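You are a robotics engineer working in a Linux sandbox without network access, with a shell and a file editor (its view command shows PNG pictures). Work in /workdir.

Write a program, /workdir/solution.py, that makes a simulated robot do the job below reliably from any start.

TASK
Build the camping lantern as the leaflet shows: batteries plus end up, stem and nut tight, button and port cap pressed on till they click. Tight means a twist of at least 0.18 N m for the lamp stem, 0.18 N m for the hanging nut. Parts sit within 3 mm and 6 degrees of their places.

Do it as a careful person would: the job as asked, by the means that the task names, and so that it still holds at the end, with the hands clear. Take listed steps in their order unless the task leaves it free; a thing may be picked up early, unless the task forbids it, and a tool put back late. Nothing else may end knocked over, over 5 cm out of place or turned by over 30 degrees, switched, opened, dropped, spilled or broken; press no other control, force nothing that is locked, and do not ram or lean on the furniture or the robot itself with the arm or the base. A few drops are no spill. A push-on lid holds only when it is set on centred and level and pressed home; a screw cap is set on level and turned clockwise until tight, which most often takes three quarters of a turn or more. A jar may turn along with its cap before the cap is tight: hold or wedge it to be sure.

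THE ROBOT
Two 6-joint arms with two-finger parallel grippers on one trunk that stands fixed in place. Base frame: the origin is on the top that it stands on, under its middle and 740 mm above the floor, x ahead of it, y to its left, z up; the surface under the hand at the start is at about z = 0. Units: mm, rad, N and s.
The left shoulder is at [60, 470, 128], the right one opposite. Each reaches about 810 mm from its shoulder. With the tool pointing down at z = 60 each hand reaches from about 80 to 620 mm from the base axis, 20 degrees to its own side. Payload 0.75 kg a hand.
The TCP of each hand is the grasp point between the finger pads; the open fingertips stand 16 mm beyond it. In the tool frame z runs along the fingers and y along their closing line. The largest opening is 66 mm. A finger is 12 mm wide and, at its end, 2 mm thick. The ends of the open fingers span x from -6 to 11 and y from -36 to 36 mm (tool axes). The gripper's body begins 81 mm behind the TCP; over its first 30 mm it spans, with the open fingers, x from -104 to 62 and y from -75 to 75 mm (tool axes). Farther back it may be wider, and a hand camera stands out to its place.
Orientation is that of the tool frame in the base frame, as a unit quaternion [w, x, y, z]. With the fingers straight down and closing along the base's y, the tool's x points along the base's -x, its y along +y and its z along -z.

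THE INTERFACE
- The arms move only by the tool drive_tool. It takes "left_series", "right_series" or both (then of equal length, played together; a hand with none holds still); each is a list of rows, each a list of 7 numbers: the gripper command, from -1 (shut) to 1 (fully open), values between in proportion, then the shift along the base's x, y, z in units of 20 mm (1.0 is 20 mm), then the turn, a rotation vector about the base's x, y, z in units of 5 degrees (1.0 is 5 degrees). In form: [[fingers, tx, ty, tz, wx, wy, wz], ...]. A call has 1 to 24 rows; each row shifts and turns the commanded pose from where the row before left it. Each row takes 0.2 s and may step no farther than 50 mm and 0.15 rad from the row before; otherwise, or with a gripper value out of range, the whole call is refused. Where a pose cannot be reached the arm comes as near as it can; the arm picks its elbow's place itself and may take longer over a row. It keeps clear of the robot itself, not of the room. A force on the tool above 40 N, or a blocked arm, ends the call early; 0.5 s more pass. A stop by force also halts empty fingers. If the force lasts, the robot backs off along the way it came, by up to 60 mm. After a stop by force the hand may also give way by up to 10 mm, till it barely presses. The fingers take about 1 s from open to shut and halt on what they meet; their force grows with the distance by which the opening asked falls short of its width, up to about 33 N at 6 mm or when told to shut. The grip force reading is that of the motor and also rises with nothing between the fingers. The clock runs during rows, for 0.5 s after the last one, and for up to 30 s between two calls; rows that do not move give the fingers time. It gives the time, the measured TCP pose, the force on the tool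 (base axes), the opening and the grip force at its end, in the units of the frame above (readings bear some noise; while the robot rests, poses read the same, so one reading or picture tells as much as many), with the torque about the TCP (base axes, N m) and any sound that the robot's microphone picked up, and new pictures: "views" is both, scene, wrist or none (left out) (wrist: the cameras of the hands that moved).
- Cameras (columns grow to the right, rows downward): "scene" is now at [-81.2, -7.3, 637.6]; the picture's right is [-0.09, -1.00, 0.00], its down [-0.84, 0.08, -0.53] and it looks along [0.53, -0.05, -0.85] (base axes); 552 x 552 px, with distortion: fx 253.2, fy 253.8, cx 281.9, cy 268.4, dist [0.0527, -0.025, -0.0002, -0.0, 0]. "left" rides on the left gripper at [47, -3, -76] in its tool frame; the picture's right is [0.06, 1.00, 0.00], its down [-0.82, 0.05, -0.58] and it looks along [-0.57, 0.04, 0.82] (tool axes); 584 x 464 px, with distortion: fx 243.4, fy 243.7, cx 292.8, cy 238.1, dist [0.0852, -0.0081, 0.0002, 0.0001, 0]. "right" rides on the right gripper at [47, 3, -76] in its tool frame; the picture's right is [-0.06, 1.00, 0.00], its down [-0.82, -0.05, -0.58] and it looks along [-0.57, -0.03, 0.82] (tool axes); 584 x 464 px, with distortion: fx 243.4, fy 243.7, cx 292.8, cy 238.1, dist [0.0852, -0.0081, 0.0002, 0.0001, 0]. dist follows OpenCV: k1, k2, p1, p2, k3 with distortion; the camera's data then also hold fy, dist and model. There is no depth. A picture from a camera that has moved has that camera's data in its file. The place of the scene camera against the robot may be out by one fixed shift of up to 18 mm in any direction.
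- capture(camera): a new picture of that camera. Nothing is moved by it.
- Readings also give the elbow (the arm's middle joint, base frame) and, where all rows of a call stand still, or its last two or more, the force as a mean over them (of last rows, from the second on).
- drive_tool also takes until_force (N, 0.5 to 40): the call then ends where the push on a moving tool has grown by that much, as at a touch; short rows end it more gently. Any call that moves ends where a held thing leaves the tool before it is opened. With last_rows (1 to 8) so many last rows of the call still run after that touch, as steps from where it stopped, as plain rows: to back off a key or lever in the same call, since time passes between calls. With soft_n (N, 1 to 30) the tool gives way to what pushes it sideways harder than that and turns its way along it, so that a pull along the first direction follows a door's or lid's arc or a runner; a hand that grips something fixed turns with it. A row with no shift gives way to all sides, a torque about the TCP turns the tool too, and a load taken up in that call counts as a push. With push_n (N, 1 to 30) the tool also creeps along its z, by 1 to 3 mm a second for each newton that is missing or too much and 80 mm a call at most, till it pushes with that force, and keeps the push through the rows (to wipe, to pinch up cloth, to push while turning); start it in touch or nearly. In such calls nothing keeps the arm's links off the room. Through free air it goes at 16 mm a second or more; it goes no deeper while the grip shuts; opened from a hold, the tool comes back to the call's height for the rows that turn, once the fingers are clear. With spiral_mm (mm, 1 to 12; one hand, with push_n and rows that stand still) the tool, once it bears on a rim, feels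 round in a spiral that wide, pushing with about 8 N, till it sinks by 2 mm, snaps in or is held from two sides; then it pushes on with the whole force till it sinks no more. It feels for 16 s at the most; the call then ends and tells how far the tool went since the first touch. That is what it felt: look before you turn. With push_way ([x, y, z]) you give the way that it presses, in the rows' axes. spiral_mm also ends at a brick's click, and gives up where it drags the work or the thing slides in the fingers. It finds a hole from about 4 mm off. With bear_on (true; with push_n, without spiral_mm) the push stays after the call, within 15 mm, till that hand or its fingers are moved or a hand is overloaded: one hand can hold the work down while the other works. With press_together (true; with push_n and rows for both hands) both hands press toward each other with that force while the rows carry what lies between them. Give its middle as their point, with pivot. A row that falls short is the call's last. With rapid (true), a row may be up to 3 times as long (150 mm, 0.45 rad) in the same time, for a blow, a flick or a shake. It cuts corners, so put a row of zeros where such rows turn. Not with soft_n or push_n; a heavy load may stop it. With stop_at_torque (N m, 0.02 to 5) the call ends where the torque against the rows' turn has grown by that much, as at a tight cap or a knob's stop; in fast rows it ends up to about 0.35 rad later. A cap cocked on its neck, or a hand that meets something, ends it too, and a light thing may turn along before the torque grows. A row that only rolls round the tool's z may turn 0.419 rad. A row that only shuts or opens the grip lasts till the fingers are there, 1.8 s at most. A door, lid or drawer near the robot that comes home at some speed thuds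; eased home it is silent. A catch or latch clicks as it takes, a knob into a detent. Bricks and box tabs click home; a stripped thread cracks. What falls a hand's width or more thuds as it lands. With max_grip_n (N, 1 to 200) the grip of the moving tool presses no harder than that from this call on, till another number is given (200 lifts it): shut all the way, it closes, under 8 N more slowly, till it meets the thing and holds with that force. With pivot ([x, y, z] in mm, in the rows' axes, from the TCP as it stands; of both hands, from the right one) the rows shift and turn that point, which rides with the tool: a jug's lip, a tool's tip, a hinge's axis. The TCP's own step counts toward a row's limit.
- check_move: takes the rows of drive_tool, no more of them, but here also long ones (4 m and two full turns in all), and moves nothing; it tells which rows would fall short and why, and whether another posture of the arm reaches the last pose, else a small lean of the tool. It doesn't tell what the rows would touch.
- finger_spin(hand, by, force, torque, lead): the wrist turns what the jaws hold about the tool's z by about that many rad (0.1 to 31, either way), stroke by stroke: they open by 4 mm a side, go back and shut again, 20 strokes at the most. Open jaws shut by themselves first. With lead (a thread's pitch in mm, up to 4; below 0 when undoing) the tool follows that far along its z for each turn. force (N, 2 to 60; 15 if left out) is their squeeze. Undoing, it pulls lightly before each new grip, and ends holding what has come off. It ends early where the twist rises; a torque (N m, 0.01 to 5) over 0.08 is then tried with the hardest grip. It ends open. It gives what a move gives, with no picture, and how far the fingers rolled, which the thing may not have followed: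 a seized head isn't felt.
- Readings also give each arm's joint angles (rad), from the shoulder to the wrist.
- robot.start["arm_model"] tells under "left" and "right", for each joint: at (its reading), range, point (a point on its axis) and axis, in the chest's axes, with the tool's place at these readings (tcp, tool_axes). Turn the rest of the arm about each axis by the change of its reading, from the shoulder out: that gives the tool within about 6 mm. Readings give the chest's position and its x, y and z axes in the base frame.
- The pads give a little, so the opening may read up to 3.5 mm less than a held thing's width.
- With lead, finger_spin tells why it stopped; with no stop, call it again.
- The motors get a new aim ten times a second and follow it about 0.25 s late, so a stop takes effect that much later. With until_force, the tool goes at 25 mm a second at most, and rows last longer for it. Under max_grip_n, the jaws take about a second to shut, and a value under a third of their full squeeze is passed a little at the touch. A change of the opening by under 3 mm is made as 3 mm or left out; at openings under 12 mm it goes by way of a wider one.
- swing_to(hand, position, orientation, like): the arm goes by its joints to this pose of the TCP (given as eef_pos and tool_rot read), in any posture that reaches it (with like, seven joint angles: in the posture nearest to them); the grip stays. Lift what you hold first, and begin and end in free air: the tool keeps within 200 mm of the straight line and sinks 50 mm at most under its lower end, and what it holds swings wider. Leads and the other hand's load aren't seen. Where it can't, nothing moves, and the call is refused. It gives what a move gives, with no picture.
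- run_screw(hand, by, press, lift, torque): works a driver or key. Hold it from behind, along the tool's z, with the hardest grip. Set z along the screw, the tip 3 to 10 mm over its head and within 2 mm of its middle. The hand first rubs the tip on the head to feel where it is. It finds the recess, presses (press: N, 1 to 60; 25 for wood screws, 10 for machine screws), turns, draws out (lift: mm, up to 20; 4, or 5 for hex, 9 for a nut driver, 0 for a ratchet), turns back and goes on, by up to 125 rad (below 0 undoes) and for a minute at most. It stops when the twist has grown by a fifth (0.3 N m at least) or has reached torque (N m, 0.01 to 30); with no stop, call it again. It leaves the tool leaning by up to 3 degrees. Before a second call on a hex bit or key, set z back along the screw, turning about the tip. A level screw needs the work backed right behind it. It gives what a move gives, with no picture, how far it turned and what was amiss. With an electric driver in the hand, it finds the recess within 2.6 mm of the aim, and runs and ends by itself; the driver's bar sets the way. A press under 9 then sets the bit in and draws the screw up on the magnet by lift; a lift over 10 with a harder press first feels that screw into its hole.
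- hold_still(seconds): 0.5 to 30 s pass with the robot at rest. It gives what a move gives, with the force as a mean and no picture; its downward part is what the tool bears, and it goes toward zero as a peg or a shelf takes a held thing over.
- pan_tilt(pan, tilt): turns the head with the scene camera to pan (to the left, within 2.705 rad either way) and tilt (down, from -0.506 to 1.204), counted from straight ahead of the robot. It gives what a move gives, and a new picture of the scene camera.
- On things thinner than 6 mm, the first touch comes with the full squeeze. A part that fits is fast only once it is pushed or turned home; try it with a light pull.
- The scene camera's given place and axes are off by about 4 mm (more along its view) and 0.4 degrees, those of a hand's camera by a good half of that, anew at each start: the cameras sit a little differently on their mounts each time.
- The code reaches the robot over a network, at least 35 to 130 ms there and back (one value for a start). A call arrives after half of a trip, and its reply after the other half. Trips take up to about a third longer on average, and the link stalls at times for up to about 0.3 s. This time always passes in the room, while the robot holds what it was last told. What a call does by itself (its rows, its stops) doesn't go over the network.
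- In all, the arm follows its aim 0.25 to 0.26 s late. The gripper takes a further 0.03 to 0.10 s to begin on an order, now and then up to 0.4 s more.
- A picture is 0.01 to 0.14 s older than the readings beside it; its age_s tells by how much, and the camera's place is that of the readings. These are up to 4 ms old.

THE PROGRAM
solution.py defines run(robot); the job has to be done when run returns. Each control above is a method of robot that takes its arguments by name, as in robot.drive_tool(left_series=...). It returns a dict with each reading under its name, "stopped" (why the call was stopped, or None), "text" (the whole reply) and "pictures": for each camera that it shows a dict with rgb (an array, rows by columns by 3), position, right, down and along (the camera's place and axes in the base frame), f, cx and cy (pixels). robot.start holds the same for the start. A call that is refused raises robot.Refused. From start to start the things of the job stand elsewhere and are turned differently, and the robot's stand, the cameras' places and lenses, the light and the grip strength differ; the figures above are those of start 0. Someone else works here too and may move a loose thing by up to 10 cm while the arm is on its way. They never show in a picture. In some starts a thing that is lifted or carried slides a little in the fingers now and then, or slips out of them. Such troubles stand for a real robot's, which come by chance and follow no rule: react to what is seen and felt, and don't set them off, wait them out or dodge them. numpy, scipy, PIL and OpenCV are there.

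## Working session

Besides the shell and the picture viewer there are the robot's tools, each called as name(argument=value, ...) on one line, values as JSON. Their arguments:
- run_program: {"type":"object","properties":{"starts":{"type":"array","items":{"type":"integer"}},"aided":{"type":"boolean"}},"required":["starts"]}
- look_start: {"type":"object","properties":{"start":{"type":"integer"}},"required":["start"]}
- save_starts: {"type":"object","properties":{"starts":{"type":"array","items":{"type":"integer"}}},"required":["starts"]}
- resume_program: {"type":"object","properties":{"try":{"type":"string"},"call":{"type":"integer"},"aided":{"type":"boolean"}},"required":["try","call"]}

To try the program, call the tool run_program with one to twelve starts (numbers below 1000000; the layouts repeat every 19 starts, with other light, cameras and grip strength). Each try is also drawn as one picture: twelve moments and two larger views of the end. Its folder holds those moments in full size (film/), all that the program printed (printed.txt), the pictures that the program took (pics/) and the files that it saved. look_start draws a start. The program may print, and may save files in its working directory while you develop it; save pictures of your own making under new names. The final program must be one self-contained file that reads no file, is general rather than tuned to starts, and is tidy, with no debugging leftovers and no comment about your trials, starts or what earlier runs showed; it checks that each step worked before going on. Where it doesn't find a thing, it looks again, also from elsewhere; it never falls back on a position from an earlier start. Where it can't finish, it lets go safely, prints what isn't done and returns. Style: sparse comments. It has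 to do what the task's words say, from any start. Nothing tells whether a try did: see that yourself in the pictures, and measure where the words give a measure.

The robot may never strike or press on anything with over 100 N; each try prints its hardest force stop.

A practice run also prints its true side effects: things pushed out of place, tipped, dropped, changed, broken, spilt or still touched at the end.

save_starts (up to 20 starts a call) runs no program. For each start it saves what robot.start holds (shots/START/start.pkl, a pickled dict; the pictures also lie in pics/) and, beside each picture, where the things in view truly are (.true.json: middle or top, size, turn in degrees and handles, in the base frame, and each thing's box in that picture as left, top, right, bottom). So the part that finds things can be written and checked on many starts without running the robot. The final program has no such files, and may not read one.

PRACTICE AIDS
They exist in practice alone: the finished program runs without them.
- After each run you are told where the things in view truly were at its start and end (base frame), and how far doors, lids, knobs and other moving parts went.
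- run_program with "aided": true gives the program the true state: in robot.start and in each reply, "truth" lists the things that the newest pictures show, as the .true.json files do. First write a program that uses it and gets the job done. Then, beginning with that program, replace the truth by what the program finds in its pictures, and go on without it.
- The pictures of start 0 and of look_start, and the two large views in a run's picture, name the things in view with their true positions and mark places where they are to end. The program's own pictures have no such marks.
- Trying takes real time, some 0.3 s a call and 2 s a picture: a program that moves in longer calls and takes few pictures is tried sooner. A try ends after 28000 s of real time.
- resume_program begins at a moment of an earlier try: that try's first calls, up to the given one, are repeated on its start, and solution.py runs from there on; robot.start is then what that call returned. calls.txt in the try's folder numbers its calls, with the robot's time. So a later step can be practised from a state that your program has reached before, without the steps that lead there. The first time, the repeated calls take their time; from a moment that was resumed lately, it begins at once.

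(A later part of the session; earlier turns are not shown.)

run_program(starts=[140,141,142,143,144,145,146,147,148,149,150,151])

```text
start 140: the program ran to its end; ended at 2857 s after 1596 calls; force stops 1, the hardest at 40 N; side effects: none; picture: runs/049_start140/film.png
truly, at the start (base frame, mm): lantern base middle [341.0, -94.0, 50.0], turned 79.0 degrees; large battery middle [382.0, 63.0, 25.0], turned -63.0 degrees; guard rod middle [287.0, 349.0, 88.0], turned -102.0 degrees; large battery middle [244.0, 242.0, 25.0], turned 97.0 degrees; guard rod middle [329.0, 341.0, 88.0], turned -102.0 degrees; large battery middle [230.0, 35.0, 25.0], turned -9.0 degrees; guard rod middle [371.0, 332.0, 88.0], turned -102.0 degrees; large battery middle [425.0, 231.0, 25.0], turned -60.0 degrees; guard rod middle [413.0, 323.0, 88.0], turned -102.0 degrees; battery cover middle [91.0, 148.0, 23.0], turned 70.0 degrees; diffuser tube middle [331.0, 442.0, 37.0], turned -175.0 degrees; globe seal middle [188.0, -94.0, 4.0], turned 137.0 degrees; lantern globe middle [537.0, -239.0, 50.0], turned 172.0 degrees; reflector disc middle [227.0, -499.0, 12.0], turned -155.0 degrees; lantern hood middle [566.0, -395.0, 20.0], turned 108.0 degrees; lamp stem middle [468.0, 312.0, 76.0], turned -102.0 degrees
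truly, at the end (base frame, mm): lantern base middle [255.0, 32.0, 50.0], turned 65.0 degrees; guard rod middle [288.0, 60.0, 100.0], turned 128.0 degrees; guard rod middle [186.0, 21.0, 100.0], turned -81.0 degrees; guard rod middle [218.0, 91.0, 100.0], turned -174.0 degrees; battery cover middle [236.0, 40.0, 65.0], turned 71.0 degrees; diffuser tube middle [237.0, 39.0, 125.0], turned 126.0 degrees; globe seal middle [236.0, 40.0, 74.0], turned -150.0 degrees; lantern globe middle [236.0, 41.0, 128.0], turned -148.0 degrees; reflector disc middle [236.0, 41.0, 183.0], turned 62.0 degrees; lantern hood middle [236.0, 41.0, 192.0], turned -180.0 degrees; lamp stem middle [237.0, 41.0, 156.0], turned 148.0 degrees; hanging nut middle [237.0, 41.0, 234.0], turned 129.0 degrees; dimmer button middle [306.0, -11.0, 51.0], turned 175.0 degrees; port cap middle [322.0, 23.0, 50.0], turned -166.0 degrees; rod holder middle [380.0, 330.0, 18.0], turned -102.0 degrees
60 move battery [430.  58.   0.]
91 move battery [327. 203.   0.]
114 move base [242.  34.  -0.]
697 pick r globe 21 40 TROUBLE the globe is not where it was
1272 pick r reflector -144 40 TROUBLE the reflector slipped in the fingers
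1592 SWAYS 0.9 0.6 2.5 2.0
END 1596
MARK 1596

start 141: the program ran to its end; ended at 467 s after 171 calls; force stops 0; side effects: none; picture: runs/049_start141/film.png
truly, at the start (base frame, mm): lantern base middle [218.0, -64.0, 50.0], turned 30.0 degrees; large battery middle [335.0, 142.0, 25.0], turned 40.0 degrees; guard rod middle [215.0, 266.0, 88.0], turned -89.0 degrees; large battery middle [421.0, -12.0, 25.0], turned 60.0 degrees; guard rod middle [258.0, 267.0, 88.0], turned -89.0 degrees; large battery middle [171.0, 132.0, 25.0], turned -79.0 degrees; guard rod middle [301.0, 268.0, 88.0], turned -89.0 degrees; large battery middle [494.0, 284.0, 25.0], turned 106.0 degrees; guard rod middle [344.0, 268.0, 88.0], turned -89.0 degrees; battery cover middle [274.0, 403.0, 23.0], turned 42.0 degrees; diffuser tube middle [397.0, 94.0, 37.0], turned -145.0 degrees; globe seal middle [195.0, -286.0, 4.0], turned -55.0 degrees; lantern globe middle [538.0, -253.0, 50.0], turned -83.0 degrees; reflector disc middle [321.0, -296.0, 12.0], turned 87.0 degrees; lantern hood middle [473.0, -426.0, 20.0], turned 5.0 degrees; lamp stem middle [400.0, 269.0, 76.0], turned -89.0 degrees
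truly, at the end (base frame, mm): lantern base middle [192.0, -33.0, 50.0], turned 33.0 degrees; large battery middle [335.0, 142.0, 25.0], turned 40.0 degrees; guard rod middle [215.0, 266.0, 88.0], turned -89.0 degrees; large battery middle [421.0, -12.0, 25.0], turned 60.0 degrees; guard rod middle [258.0, 267.0, 88.0], turned -89.0 degrees; large battery middle [171.0, 132.0, 25.0], turned -79.0 degrees; guard rod middle [301.0, 268.0, 88.0], turned -89.0 degrees; large battery middle [494.0, 284.0, 25.0], turned 106.0 degrees; guard rod middle [344.0, 268.0, 88.0], turned -89.0 degrees; battery cover middle [274.0, 403.0, 23.0], turned 42.0 degrees; diffuser tube middle [397.0, 94.0, 37.0], turned -145.0 degrees; globe seal middle [195.0, -286.0, 4.0], turned -55.0 degrees; lantern globe middle [538.0, -253.0, 50.0], turned -83.0 degrees; reflector disc middle [321.0, -296.0, 12.0], turned 87.0 degrees; lantern hood middle [473.0, -426.0, 20.0], turned 5.0 degrees; lamp stem middle [400.0, 269.0, 76.0], turned -89.0 degrees
50 move base [188. -18.  -0.]
110 pick r cap 78 -40 TROUBLE the right arm fell short
110 park r TROUBLE the right arm finds no free way
110 park r TROUBLE the right arm finds no free way
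111 pick r cap 78 -40 TROUBLE the right arm finds no free way
111 park r TROUBLE the right arm finds no free way
111 park r TROUBLE the right arm finds no free way
112 pick r cap 78 -40 TROUBLE the right arm finds no free way
112 park r TROUBLE the right arm finds no free way
112 park r TROUBLE the right arm finds no free way
124 hunt cap TROUBLE the ends of the cap cannot be told apart
132 pick r cap 78 -40 TROUBLE the right arm fell short
141 hunt cap TROUBLE the right arm fell short
146 hunt cap TROUBLE the right arm fell short
160 hunt cap TROUBLE the ends of the cap cannot be told apart
169 hunt cap TROUBLE the right arm fell short
Stopped because the right arm fell short. Not done: cap, battery, battery, battery, battery, cover, stem, seal, diffuser, globe, rod, rod, rod, rod, reflector, hood, nut, last check of the rods.
END 171
MARK 171

start 142: the program ran to its end; ended at 2575 s after 1429 calls; force stops 1, the hardest at 40 N; side effects: none; picture: runs/049_start142/film.png
truly, at the start (base frame, mm): lantern base middle [295.0, 1.0, 50.0], turned -82.0 degrees; large battery middle [148.0, 82.0, 25.0], turned -116.0 degrees; guard rod middle [240.0, 296.0, 88.0], turned -108.0 degrees; large battery middle [445.0, 133.0, 25.0], turned 20.0 degrees; guard rod middle [281.0, 283.0, 88.0], turned -108.0 degrees; large battery middle [308.0, 124.0, 25.0], turned 137.0 degrees; guard rod middle [322.0, 269.0, 88.0], turned -108.0 degrees; large battery middle [397.0, 515.0, 25.0], turned -88.0 degrees; guard rod middle [363.0, 256.0, 88.0], turned -108.0 degrees; battery cover middle [47.0, 226.0, 23.0], turned -80.0 degrees; diffuser tube middle [176.0, 177.0, 37.0], turned -111.0 degrees; globe seal middle [221.0, -366.0, 4.0], turned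 -97.0 degrees; lantern globe middle [118.0, -166.0, 50.0], turned 135.0 degrees; reflector disc middle [256.0, -229.0, 12.0], turned -174.0 degrees; lantern hood middle [532.0, -238.0, 20.0], turned -143.0 degrees; lamp stem middle [416.0, 238.0, 76.0], turned -108.0 degrees
truly, at the end (base frame, mm): lantern base middle [219.0, 37.0, 50.0], turned -65.0 degrees; guard rod middle [218.0, -6.0, 100.0], turned 176.0 degrees; guard rod middle [186.0, 64.0, 100.0], turned -99.0 degrees; guard rod middle [256.0, 96.0, 100.0], turned 175.0 degrees; battery cover middle [237.0, 46.0, 65.0], turned -50.0 degrees; diffuser tube middle [237.0, 45.0, 125.0], turned -110.0 degrees; globe seal middle [237.0, 46.0, 74.0], turned 4.0 degrees; lantern globe middle [238.0, 46.0, 128.0], turned 147.0 degrees; reflector disc middle [237.0, 46.0, 183.0], turned -146.0 degrees; lantern hood middle [237.0, 46.0, 192.0], turned -98.0 degrees; lamp stem middle [237.0, 46.0, 156.0], turned -114.0 degrees; hanging nut middle [237.0, 46.0, 234.0], turned -145.0 degrees; dimmer button middle [153.0, 26.0, 51.0], turned 65.0 degrees; port cap middle [169.0, -8.0, 50.0], turned 155.0 degrees; rod holder middle [330.0, 267.0, 18.0], turned -108.0 degrees
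62 move battery [151. 239.   0.]
86 move base [240.  42.  -0.]
176 post l   TROUBLE the left arm finds no free way
196 install cap TROUBLE the cap did not click
1425 SWAYS 2.2 0.0 0.4 1.3
END 1429
MARK 1429

start 143: the program ran to its end; ended at 1723 s after 797 calls; force stops 0; side effects: none; picture: runs/049_start143/film.png
truly, at the start (base frame, mm): lantern base middle [307.0, -18.0, 50.0], turned -108.0 degrees; large battery middle [133.0, 95.0, 25.0], turned 69.0 degrees; guard rod middle [218.0, 299.0, 88.0], turned -94.0 degrees; large battery middle [206.0, 371.0, 25.0], turned -41.0 degrees; guard rod middle [260.0, 296.0, 88.0], turned -94.0 degrees; large battery middle [346.0, 420.0, 25.0], turned 15.0 degrees; guard rod middle [303.0, 293.0, 88.0], turned -94.0 degrees; large battery middle [229.0, -137.0, 25.0], turned 103.0 degrees; guard rod middle [346.0, 289.0, 88.0], turned -94.0 degrees; battery cover middle [355.0, 178.0, 23.0], turned -93.0 degrees; diffuser tube middle [112.0, 275.0, 37.0], turned 37.0 degrees; globe seal middle [78.0, -239.0, 4.0], turned 20.0 degrees; lantern globe middle [385.0, -198.0, 50.0], turned -91.0 degrees; reflector disc middle [265.0, -240.0, 12.0], turned -83.0 degrees; lantern hood middle [491.0, -358.0, 20.0], turned -19.0 degrees; lamp stem middle [402.0, 285.0, 76.0], turned -94.0 degrees
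truly, at the end (base frame, mm): lantern base middle [224.0, 49.0, 50.0], turned -98.0 degrees; large battery middle [210.0, 60.0, 55.0], turned 164.0 degrees; guard rod middle [218.0, 299.0, 88.0], turned -94.0 degrees; large battery middle [240.0, 17.0, 37.0], turned -157.0 degrees; guard rod middle [260.0, 296.0, 88.0], turned -94.0 degrees; large battery middle [272.0, 41.0, 37.0], turned 30.0 degrees; guard rod middle [303.0, 293.0, 88.0], turned -94.0 degrees; large battery middle [248.0, 74.0, 37.0], turned 132.0 degrees; guard rod middle [346.0, 289.0, 88.0], turned -94.0 degrees; battery cover middle [355.0, 178.0, 23.0], turned -93.0 degrees; diffuser tube middle [112.0, 275.0, 37.0], turned 37.0 degrees; globe seal middle [78.0, -239.0, 4.0], turned 20.0 degrees; lantern globe middle [385.0, -198.0, 50.0], turned -91.0 degrees; reflector disc middle [265.0, -240.0, 12.0], turned -83.0 degrees; lantern hood middle [491.0, -358.0, 20.0], turned -19.0 degrees; lamp stem middle [402.0, 285.0, 76.0], turned -94.0 degrees
64 move button [149. 181.   0.]
69 pick l battery -78 -10 TROUBLE the battery is not where it was
104 move battery [131. -99.   0.]
129 move base [239.  45.  -0.]
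397 install battery TROUBLE the battery slipped in the fingers
455 hunt battery TROUBLE the battery is nowhere to be seen
504 hunt battery TROUBLE the battery is nowhere to be seen
557 hunt battery TROUBLE the battery is nowhere to be seen
608 hunt battery TROUBLE the battery is nowhere to be seen
656 hunt battery TROUBLE the battery is nowhere to be seen
707 hunt battery TROUBLE the battery is nowhere to be seen
752 hunt battery TROUBLE the battery is nowhere to be seen
796 hunt battery TROUBLE the battery is nowhere to be seen
Stopped because the battery is nowhere to be seen. Not done: battery, cover, stem, seal, diffuser, globe, rod, rod, rod, rod, reflector, hood, nut, last check of the rods.
END 797
MARK 797

start 144: the program ran to its end; ended at 2658 s after 1433 calls; force stops 0; side effects: none; picture: runs/049_start144/film.png
truly, at the start (base frame, mm): lantern base middle [276.0, 39.0, 50.0], turned -92.0 degrees; large battery middle [103.0, 78.0, 25.0], turned -3.0 degrees; guard rod middle [235.0, 314.0, 88.0], turned -87.0 degrees; large battery middle [360.0, 132.0, 25.0], turned 152.0 degrees; guard rod middle [278.0, 316.0, 88.0], turned -87.0 degrees; large battery middle [90.0, 211.0, 25.0], turned -104.0 degrees; guard rod middle [321.0, 319.0, 88.0], turned -87.0 degrees; large battery middle [171.0, 190.0, 25.0], turned 71.0 degrees; guard rod middle [363.0, 321.0, 88.0], turned -87.0 degrees; battery cover middle [360.0, 217.0, 23.0], turned -87.0 degrees; diffuser tube middle [312.0, 525.0, 37.0], turned 55.0 degrees; globe seal middle [357.0, -179.0, 4.0], turned 167.0 degrees; lantern globe middle [488.0, -241.0, 50.0], turned 155.0 degrees; reflector disc middle [218.0, -136.0, 12.0], turned -125.0 degrees; lantern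 hood middle [305.0, -424.0, 20.0], turned -29.0 degrees; lamp stem middle [419.0, 324.0, 76.0], turned -87.0 degrees
truly, at the end (base frame, mm): lantern base middle [227.0, 36.0, 50.0], turned -91.0 degrees; guard rod middle [207.0, -2.0, 100.0], turned -178.0 degrees; guard rod middle [209.0, 75.0, 100.0], turned -123.0 degrees; guard rod middle [286.0, 74.0, 100.0], turned 146.0 degrees; battery cover middle [247.0, 37.0, 65.0], turned -106.0 degrees; diffuser tube middle [247.0, 36.0, 125.0], turned -19.0 degrees; globe seal middle [247.0, 37.0, 74.0], turned 88.0 degrees; lantern globe middle [247.0, 36.0, 128.0], turned -164.0 degrees; reflector disc middle [247.0, 37.0, 183.0], turned -142.0 degrees; lantern hood middle [246.0, 36.0, 192.0], turned 28.0 degrees; lamp stem middle [247.0, 36.0, 156.0], turned -108.0 degrees; hanging nut middle [247.0, 36.0, 234.0], turned -165.0 degrees; dimmer button middle [162.0, 56.0, 51.0], turned 3.0 degrees; port cap middle [161.0, 18.0, 50.0], turned -174.0 degrees; rod holder middle [326.0, 321.0, 18.0], turned -87.0 degrees
50 move base [240.  37.  -0.]
1428 SWAYS 1.1 2.7 0.8 0.9
END 1433
MARK 1433

start 145: the program ran to its end; ended at 2645 s after 1451 calls; force stops 0; side effects: none; picture: runs/049_start145/film.png
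truly, at the start (base frame, mm): lantern base middle [304.0, 72.0, 50.0], turned -94.0 degrees; large battery middle [300.0, 296.0, 25.0], turned 168.0 degrees; guard rod middle [262.0, 421.0, 88.0], turned -94.0 degrees; large battery middle [363.0, 504.0, 25.0], turned 139.0 degrees; guard rod middle [305.0, 418.0, 88.0], turned -94.0 degrees; large battery middle [213.0, 551.0, 25.0], turned 15.0 degrees; guard rod middle [348.0, 415.0, 88.0], turned -94.0 degrees; large battery middle [142.0, 216.0, 25.0], turned -42.0 degrees; guard rod middle [391.0, 412.0, 88.0], turned -94.0 degrees; battery cover middle [418.0, 246.0, 23.0], turned -95.0 degrees; diffuser tube middle [425.0, 339.0, 37.0], turned 37.0 degrees; globe seal middle [104.0, -50.0, 4.0], turned 115.0 degrees; lantern globe middle [435.0, -148.0, 50.0], turned -84.0 degrees; reflector disc middle [300.0, -85.0, 12.0], turned -177.0 degrees; lantern hood middle [359.0, -291.0, 20.0], turned 105.0 degrees; lamp stem middle [447.0, 409.0, 76.0], turned -94.0 degrees
truly, at the end (base frame, mm): lantern base middle [238.0, 45.0, 50.0], turned -104.0 degrees; guard rod middle [211.0, 12.0, 100.0], turned 151.0 degrees; guard rod middle [230.0, 87.0, 100.0], turned -165.0 degrees; guard rod middle [304.0, 68.0, 100.0], turned 123.0 degrees; battery cover middle [257.0, 41.0, 65.0], turned -99.0 degrees; diffuser tube middle [257.0, 40.0, 125.0], turned 9.0 degrees; globe seal middle [257.0, 41.0, 74.0], turned 134.0 degrees; lantern globe middle [256.0, 41.0, 128.0], turned -12.0 degrees; reflector disc middle [257.0, 40.0, 183.0], turned 148.0 degrees; lantern hood middle [257.0, 40.0, 192.0], turned -174.0 degrees; lamp stem middle [257.0, 40.0, 156.0], turned 139.0 degrees; hanging nut middle [257.0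, 40.0, 234.0], turned 118.0 degrees; dimmer button middle [179.0, 79.0, 51.0], turned 82.0 degrees; port cap middle [170.0, 42.0, 50.0], turned 137.0 degrees; rod holder middle [355.0, 415.0, 18.0], turned -94.0 degrees
51 move base [247.  36.  -0.]
1447 SWAYS 1.8 0.8 0.9 2.0
END 1451
MARK 1451

start 146: the program ran to its end; ended at 2515 s after 1334 calls; force stops 0; side effects: none; picture: runs/049_start146/film.png
truly, at the start (base frame, mm): lantern base middle [411.0, 9.0, 50.0], turned -175.0 degrees; large battery middle [199.0, 99.0, 25.0], turned 117.0 degrees; guard rod middle [275.0, 296.0, 88.0], turned -86.0 degrees; large battery middle [291.0, 440.0, 25.0], turned 150.0 degrees; guard rod middle [318.0, 299.0, 88.0], turned -86.0 degrees; large battery middle [240.0, 230.0, 25.0], turned 170.0 degrees; guard rod middle [361.0, 302.0, 88.0], turned -86.0 degrees; large battery middle [294.0, 205.0, 25.0], turned -165.0 degrees; guard rod middle [404.0, 305.0, 88.0], turned -86.0 degrees; battery cover middle [432.0, 189.0, 23.0], turned 150.0 degrees; diffuser tube middle [121.0, 299.0, 37.0], turned -3.0 degrees; globe seal middle [288.0, -82.0, 4.0], turned -26.0 degrees; lantern globe middle [496.0, -427.0, 50.0], turned 178.0 degrees; reflector disc middle [400.0, -212.0, 12.0], turned -97.0 degrees; lantern hood middle [277.0, -385.0, 20.0], turned 100.0 degrees; lamp stem middle [460.0, 309.0, 76.0], turned -86.0 degrees
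truly, at the end (base frame, mm): lantern base middle [205.0, 60.0, 50.0], turned 78.0 degrees; guard rod middle [231.0, 95.0, 100.0], turned 168.0 degrees; guard rod middle [140.0, 34.0, 100.0], turned 125.0 degrees; guard rod middle [155.0, 110.0, 100.0], turned -146.0 degrees; battery cover middle [186.0, 64.0, 65.0], turned 135.0 degrees; diffuser tube middle [185.0, 65.0, 125.0], turned 117.0 degrees; globe seal middle [186.0, 64.0, 74.0], turned -1.0 degrees; lantern globe middle [185.0, 64.0, 128.0], turned -157.0 degrees; reflector disc middle [185.0, 65.0, 183.0], turned -115.0 degrees; lantern hood middle [186.0, 65.0, 192.0], turned 83.0 degrees; lamp stem middle [185.0, 64.0, 156.0], turned -123.0 degrees; hanging nut middle [185.0, 64.0, 234.0], turned -88.0 degrees; dimmer button middle [265.0, 29.0, 51.0], turned 73.0 degrees; port cap middle [273.0, 66.0, 50.0], turned -16.0 degrees; rod holder middle [368.0, 303.0, 18.0], turned -86.0 degrees
37 pick l battery -55 0 TROUBLE the battery slipped in the fingers
81 move battery [171. 200.   0.]
107 move base [185.  62.  -0.]
1330 SWAYS 1.3 1.3 1.1 0.9
END 1334
MARK 1334

start 147: the program ran to its end; ended at 2468 s after 1408 calls; force stops 0; side effects: none; picture: runs/049_start147/film.png
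truly, at the start (base frame, mm): lantern base middle [286.0, 9.0, 50.0], turned -83.0 degrees; large battery middle [401.0, -91.0, 25.0], turned 145.0 degrees; guard rod middle [317.0, 355.0, 88.0], turned -82.0 degrees; large battery middle [336.0, -116.0, 25.0], turned -136.0 degrees; guard rod middle [359.0, 361.0, 88.0], turned -82.0 degrees; large battery middle [355.0, 266.0, 25.0], turned 78.0 degrees; guard rod middle [402.0, 368.0, 88.0], turned -82.0 degrees; large battery middle [154.0, 85.0, 25.0], turned 110.0 degrees; guard rod middle [444.0, 374.0, 88.0], turned -82.0 degrees; battery cover middle [376.0, 165.0, 23.0], turned -75.0 degrees; diffuser tube middle [137.0, 241.0, 37.0], turned -7.0 degrees; globe seal middle [237.0, 133.0, 4.0], turned -146.0 degrees; lantern globe middle [473.0, -180.0, 50.0], turned -93.0 degrees; reflector disc middle [346.0, -219.0, 12.0], turned 75.0 degrees; lantern hood middle [581.0, -324.0, 20.0], turned -80.0 degrees; lamp stem middle [500.0, 382.0, 76.0], turned -82.0 degrees
truly, at the end (base frame, mm): lantern base middle [197.0, 10.0, 50.0], turned -67.0 degrees; guard rod middle [195.0, -33.0, 100.0], turned -156.0 degrees; guard rod middle [165.0, 38.0, 100.0], turned -98.0 degrees; guard rod middle [236.0, 68.0, 100.0], turned 169.0 degrees; battery cover middle [215.0, 17.0, 65.0], turned -104.0 degrees; diffuser tube middle [215.0, 18.0, 125.0], turned -6.0 degrees; globe seal middle [216.0, 17.0, 74.0], turned -73.0 degrees; lantern globe middle [216.0, 17.0, 128.0], turned -60.0 degrees; lantern hood middle [216.0, 17.0, 192.0], turned -40.0 degrees; lamp stem middle [215.0, 17.0, 156.0], turned 150.0 degrees; hanging nut middle [215.0, 17.0, 234.0], turned 161.0 degrees; dimmer button middle [130.0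, 1.0, 51.0], turned 138.0 degrees; port cap middle [145.0, -34.0, 50.0], turned 72.0 degrees; rod holder middle [411.0, 369.0, 18.0], turned -82.0 degrees
64 move battery [211. 219.   0.]
86 move base [213.  17.  -0.]
333 pick l battery -38 -20 TROUBLE the battery is not where it was
1404 SWAYS 0.9 1.3 0.6 1.2
END 1408
MARK 1408

start 148: the program ran to its end; ended at 2882 s after 1581 calls; force stops 0; side effects: none; picture: runs/049_start148/film.png
truly, at the start (base frame, mm): lantern base middle [304.0, 111.0, 50.0], turned -177.0 degrees; large battery middle [101.0, 65.0, 25.0], turned 30.0 degrees; guard rod middle [189.0, 404.0, 88.0], turned -84.0 degrees; large battery middle [444.0, 117.0, 25.0], turned -18.0 degrees; guard rod middle [232.0, 409.0, 88.0], turned -84.0 degrees; large battery middle [166.0, 70.0, 25.0], turned 81.0 degrees; guard rod middle [275.0, 413.0, 88.0], turned -84.0 degrees; large battery middle [490.0, 435.0, 25.0], turned -151.0 degrees; guard rod middle [317.0, 417.0, 88.0], turned -84.0 degrees; battery cover middle [299.0, 285.0, 23.0], turned -44.0 degrees; diffuser tube middle [187.0, 147.0, 37.0], turned 115.0 degrees; globe seal middle [309.0, -125.0, 4.0], turned 66.0 degrees; lantern globe middle [444.0, -77.0, 50.0], turned 11.0 degrees; reflector disc middle [158.0, -221.0, 12.0], turned 62.0 degrees; lantern hood middle [540.0, -244.0, 20.0], turned -161.0 degrees; lamp stem middle [373.0, 423.0, 76.0], turned -84.0 degrees
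truly, at the end (base frame, mm): lantern base middle [262.0, 62.0, 50.0], turned 151.0 degrees; guard rod middle [237.0, 96.0, 100.0], turned 89.0 degrees; guard rod middle [305.0, 59.0, 100.0], turned -62.0 degrees; guard rod middle [268.0, -8.0, 100.0], turned -149.0 degrees; guard rod middle [200.0, 29.0, 100.0], turned -63.0 degrees; battery cover middle [252.0, 45.0, 65.0], turned -72.0 degrees; diffuser tube middle [252.0, 44.0, 125.0], turned 144.0 degrees; globe seal middle [252.0, 45.0, 74.0], turned -180.0 degrees; lantern globe middle [252.0, 45.0, 128.0], turned 24.0 degrees; lantern hood middle [253.0, 45.0, 192.0], turned -139.0 degrees; lamp stem middle [252.0, 45.0, 156.0], turned -115.0 degrees; hanging nut middle [252.0, 45.0, 234.0], turned -167.0 degrees; dimmer button middle [309.0, 110.0, 51.0], turned 0.0 degrees; port cap middle [275.0, 129.0, 50.0], turned 99.0 degrees; rod holder middle [282.0, 414.0, 18.0], turned -84.0 degrees
55 move diffuser [129. 182.   0.]
87 move battery [190. 220.   0.]
112 move base [246.  37.  -0.]
819 install globe TROUBLE the globe does not go on
1577 SWAYS 0.0 2.0 1.2 0.9
END 1581
MARK 1581

start 149: the program ran to its end; ended at 2347 s after 1326 calls; force stops 0; side effects: none; picture: runs/049_start149/film.png
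truly, at the start (base frame, mm): lantern base middle [283.0, 62.0, 50.0], turned -82.0 degrees; large battery middle [400.0, 188.0, 25.0], turned -29.0 degrees; guard rod middle [308.0, 424.0, 88.0], turned -83.0 degrees; large battery middle [226.0, 422.0, 25.0], turned 129.0 degrees; guard rod middle [351.0, 429.0, 88.0], turned -83.0 degrees; large battery middle [113.0, 200.0, 25.0], turned -153.0 degrees; guard rod middle [393.0, 434.0, 88.0], turned -83.0 degrees; large battery middle [344.0, 364.0, 25.0], turned -151.0 degrees; guard rod middle [436.0, 439.0, 88.0], turned -83.0 degrees; battery cover middle [291.0, 224.0, 23.0], turned -95.0 degrees; diffuser tube middle [201.0, 515.0, 37.0], turned -176.0 degrees; globe seal middle [123.0, -78.0, 4.0], turned 39.0 degrees; lantern globe middle [262.0, -334.0, 50.0], turned 175.0 degrees; reflector disc middle [362.0, -116.0, 12.0], turned -180.0 degrees; lantern hood middle [447.0, -277.0, 20.0], turned -179.0 degrees; lamp stem middle [492.0, 445.0, 76.0], turned -83.0 degrees
truly, at the end (base frame, mm): lantern base middle [234.0, 37.0, 50.0], turned -85.0 degrees; guard rod middle [219.0, -3.0, 100.0], turned 155.0 degrees; guard rod middle [213.0, 73.0, 100.0], turned -117.0 degrees; guard rod middle [290.0, 80.0, 100.0], turned 150.0 degrees; battery cover middle [254.0, 39.0, 65.0], turned -122.0 degrees; diffuser tube middle [255.0, 38.0, 125.0], turned -56.0 degrees; globe seal middle [254.0, 39.0, 74.0], turned -67.0 degrees; lantern globe middle [255.0, 40.0, 128.0], turned -98.0 degrees; lantern hood middle [254.0, 39.0, 192.0], turned 174.0 degrees; lamp stem middle [254.0, 38.0, 156.0], turned 148.0 degrees; hanging nut middle [254.0, 38.0, 234.0], turned -135.0 degrees; dimmer button middle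 [168.0, 49.0, 51.0], turned 78.0 degrees; port cap middle [171.0, 12.0, 50.0], turned 180.0 degrees; rod holder middle [401.0, 435.0, 18.0], turned -83.0 degrees
51 move base [251.  40.  -0.]
1322 SWAYS 0.4 1.3 0.4 0.9
END 1326
MARK 1326

start 150: the program ran to its end; ended at 2642 s after 1415 calls; force stops 0; side effects: none; picture: runs/049_start150/film.png
truly, at the start (base frame, mm): lantern base middle [336.0, -120.0, 50.0], turned -90.0 degrees; large battery middle [151.0, 327.0, 25.0], turned -13.0 degrees; guard rod middle [263.0, 248.0, 88.0], turned -92.0 degrees; large battery middle [198.0, 193.0, 25.0], turned 158.0 degrees; guard rod middle [306.0, 246.0, 88.0], turned -92.0 degrees; large battery middle [446.0, 154.0, 25.0], turned -144.0 degrees; guard rod middle [349.0, 245.0, 88.0], turned -92.0 degrees; large battery middle [404.0, 13.0, 25.0], turned 141.0 degrees; guard rod middle [392.0, 243.0, 88.0], turned -92.0 degrees; battery cover middle [305.0, 122.0, 23.0], turned -79.0 degrees; diffuser tube middle [157.0, -36.0, 37.0], turned 56.0 degrees; globe seal middle [170.0, -345.0, 4.0], turned 177.0 degrees; lantern globe middle [407.0, -332.0, 50.0], turned -115.0 degrees; reflector disc middle [273.0, -425.0, 12.0], turned -91.0 degrees; lantern hood middle [581.0, -409.0, 20.0], turned 174.0 degrees; lamp stem middle [448.0, 241.0, 76.0], turned -92.0 degrees
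truly, at the end (base frame, mm): lantern base middle [175.0, -30.0, 50.0], turned -72.0 degrees; guard rod middle [169.0, -72.0, 100.0], turned -149.0 degrees; guard rod middle [145.0, 1.0, 100.0], turned -103.0 degrees; guard rod middle [219.0, 25.0, 100.0], turned 168.0 degrees; guard rod middle [243.0, -48.0, 100.0], turned -118.0 degrees; battery cover middle [195.0, -24.0, 65.0], turned -94.0 degrees; diffuser tube middle [195.0, -23.0, 125.0], turned 70.0 degrees; globe seal middle [195.0, -24.0, 74.0], turned 5.0 degrees; lantern globe middle [194.0, -24.0, 128.0], turned -73.0 degrees; reflector disc middle [194.0, -23.0, 183.0], turned -50.0 degrees; lantern hood middle [193.0, -24.0, 192.0], turned -119.0 degrees; lamp stem middle [194.0, -24.0, 156.0], turned -25.0 degrees; hanging nut middle [194.0, -24.0, 234.0], turned 170.0 degrees; dimmer button middle [108.0, -33.0, 51.0], turned -17.0 degrees; port cap middle [119.0, -69.0, 50.0], turned -14.0 degrees; rod holder middle [356.0, 246.0, 18.0], turned -92.0 degrees
55 move diffuser [ 150. -199.    0.]
92 move nut [ 191. -257.   16.]
116 move base [186. -19.  -0.]
626 move seal [ 309. -240.   -0.]
626 install seal TROUBLE the seal had to be moved
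1411 SWAYS 1.3 1.3 0.9 1.4
END 1415
MARK 1415

start 151: the program ran to its end; ended at 2714 s after 1473 calls; force stops 1, the hardest at 40 N; side effects: none; picture: runs/049_start151/film.png
truly, at the start (base frame, mm): lantern base middle [327.0, -6.0, 50.0], turned -80.0 degrees; large battery middle [325.0, -144.0, 25.0], turned -106.0 degrees; guard rod middle [281.0, 393.0, 88.0], turned -86.0 degrees; large battery middle [587.0, 415.0, 25.0], turned -174.0 degrees; guard rod middle [324.0, 396.0, 88.0], turned -86.0 degrees; large battery middle [453.0, 304.0, 25.0], turned 148.0 degrees; guard rod middle [367.0, 399.0, 88.0], turned -86.0 degrees; large battery middle [340.0, 272.0, 25.0], turned -71.0 degrees; guard rod middle [410.0, 402.0, 88.0], turned -86.0 degrees; battery cover middle [356.0, 164.0, 23.0], turned -137.0 degrees; diffuser tube middle [152.0, 294.0, 37.0], turned 82.0 degrees; globe seal middle [139.0, -194.0, 4.0], turned 108.0 degrees; lantern globe middle [244.0, -397.0, 50.0], turned -149.0 degrees; reflector disc middle [351.0, -228.0, 12.0], turned -99.0 degrees; lantern hood middle [521.0, -370.0, 20.0], turned -69.0 degrees; lamp stem middle [466.0, 406.0, 76.0], turned -86.0 degrees
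truly, at the end (base frame, mm): lantern base middle [235.0, 37.0, 50.0], turned -65.0 degrees; guard rod middle [235.0, -6.0, 100.0], turned 176.0 degrees; guard rod middle [202.0, 64.0, 100.0], turned -97.0 degrees; guard rod middle [272.0, 97.0, 100.0], turned 175.0 degrees; battery cover middle [253.0, 46.0, 65.0], turned -146.0 degrees; diffuser tube middle [253.0, 45.0, 125.0], turned -157.0 degrees; globe seal middle [253.0, 46.0, 74.0], turned 136.0 degrees; lantern globe middle [253.0, 46.0, 128.0], turned 19.0 degrees; lantern hood middle [253.0, 46.0, 192.0], turned -9.0 degrees; lamp stem middle [253.0, 45.0, 156.0], turned 145.0 degrees; hanging nut middle [253.0, 45.0, 234.0], turned -164.0 degrees; dimmer button middle [169.0, 26.0, 51.0], turned -44.0 degrees; port cap middle [185.0, -9.0, 50.0], turned -104.0 degrees; rod holder middle [375.0, 400.0, 18.0], turned -86.0 degrees
54 move base [247.  43.  -0.]
644 pick r globe 144 40 TROUBLE the globe is not where it was
650 pick r globe -111 40 TROUBLE the globe is not where it was
656 pick r globe 159 40 TROUBLE the globe is not where it was
664 pick r globe 159 40 TROUBLE the globe is not where it was
672 pick r globe 159 30 TROUBLE the globe is not where it was
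  1202 drive_tool stopped: stopped in row 5 (right hand): the held thing left the tool; the comma heard: thud
1202 move nut  TROUBLE the nut slipped in the fingers
1247 move nut [ 425. -118.   16.]
1247 install nut TROUBLE the nut had to be moved
1281 move nut [ 371. -119.   16.]
1281 install nut TROUBLE the nut had to be moved
1468 SWAYS 1.3 1.8 0.4 0.9
END 1473
MARK 1473
```

```bash
cd /workdir; ls; wc -l src/*.py
```

```text
build.py
dev
pics
runs
shots
solution.py
src
start0
v
   123 src/a_geom.py
   188 src/b_shapes.py
   157 src/c_vision.py
   373 src/d_world.py
   330 src/e_arm.py
   164 src/f_job.py
   320 src/g_skills.py
   502 src/h_build.py
    14 src/i_run.py
  2171 total
```

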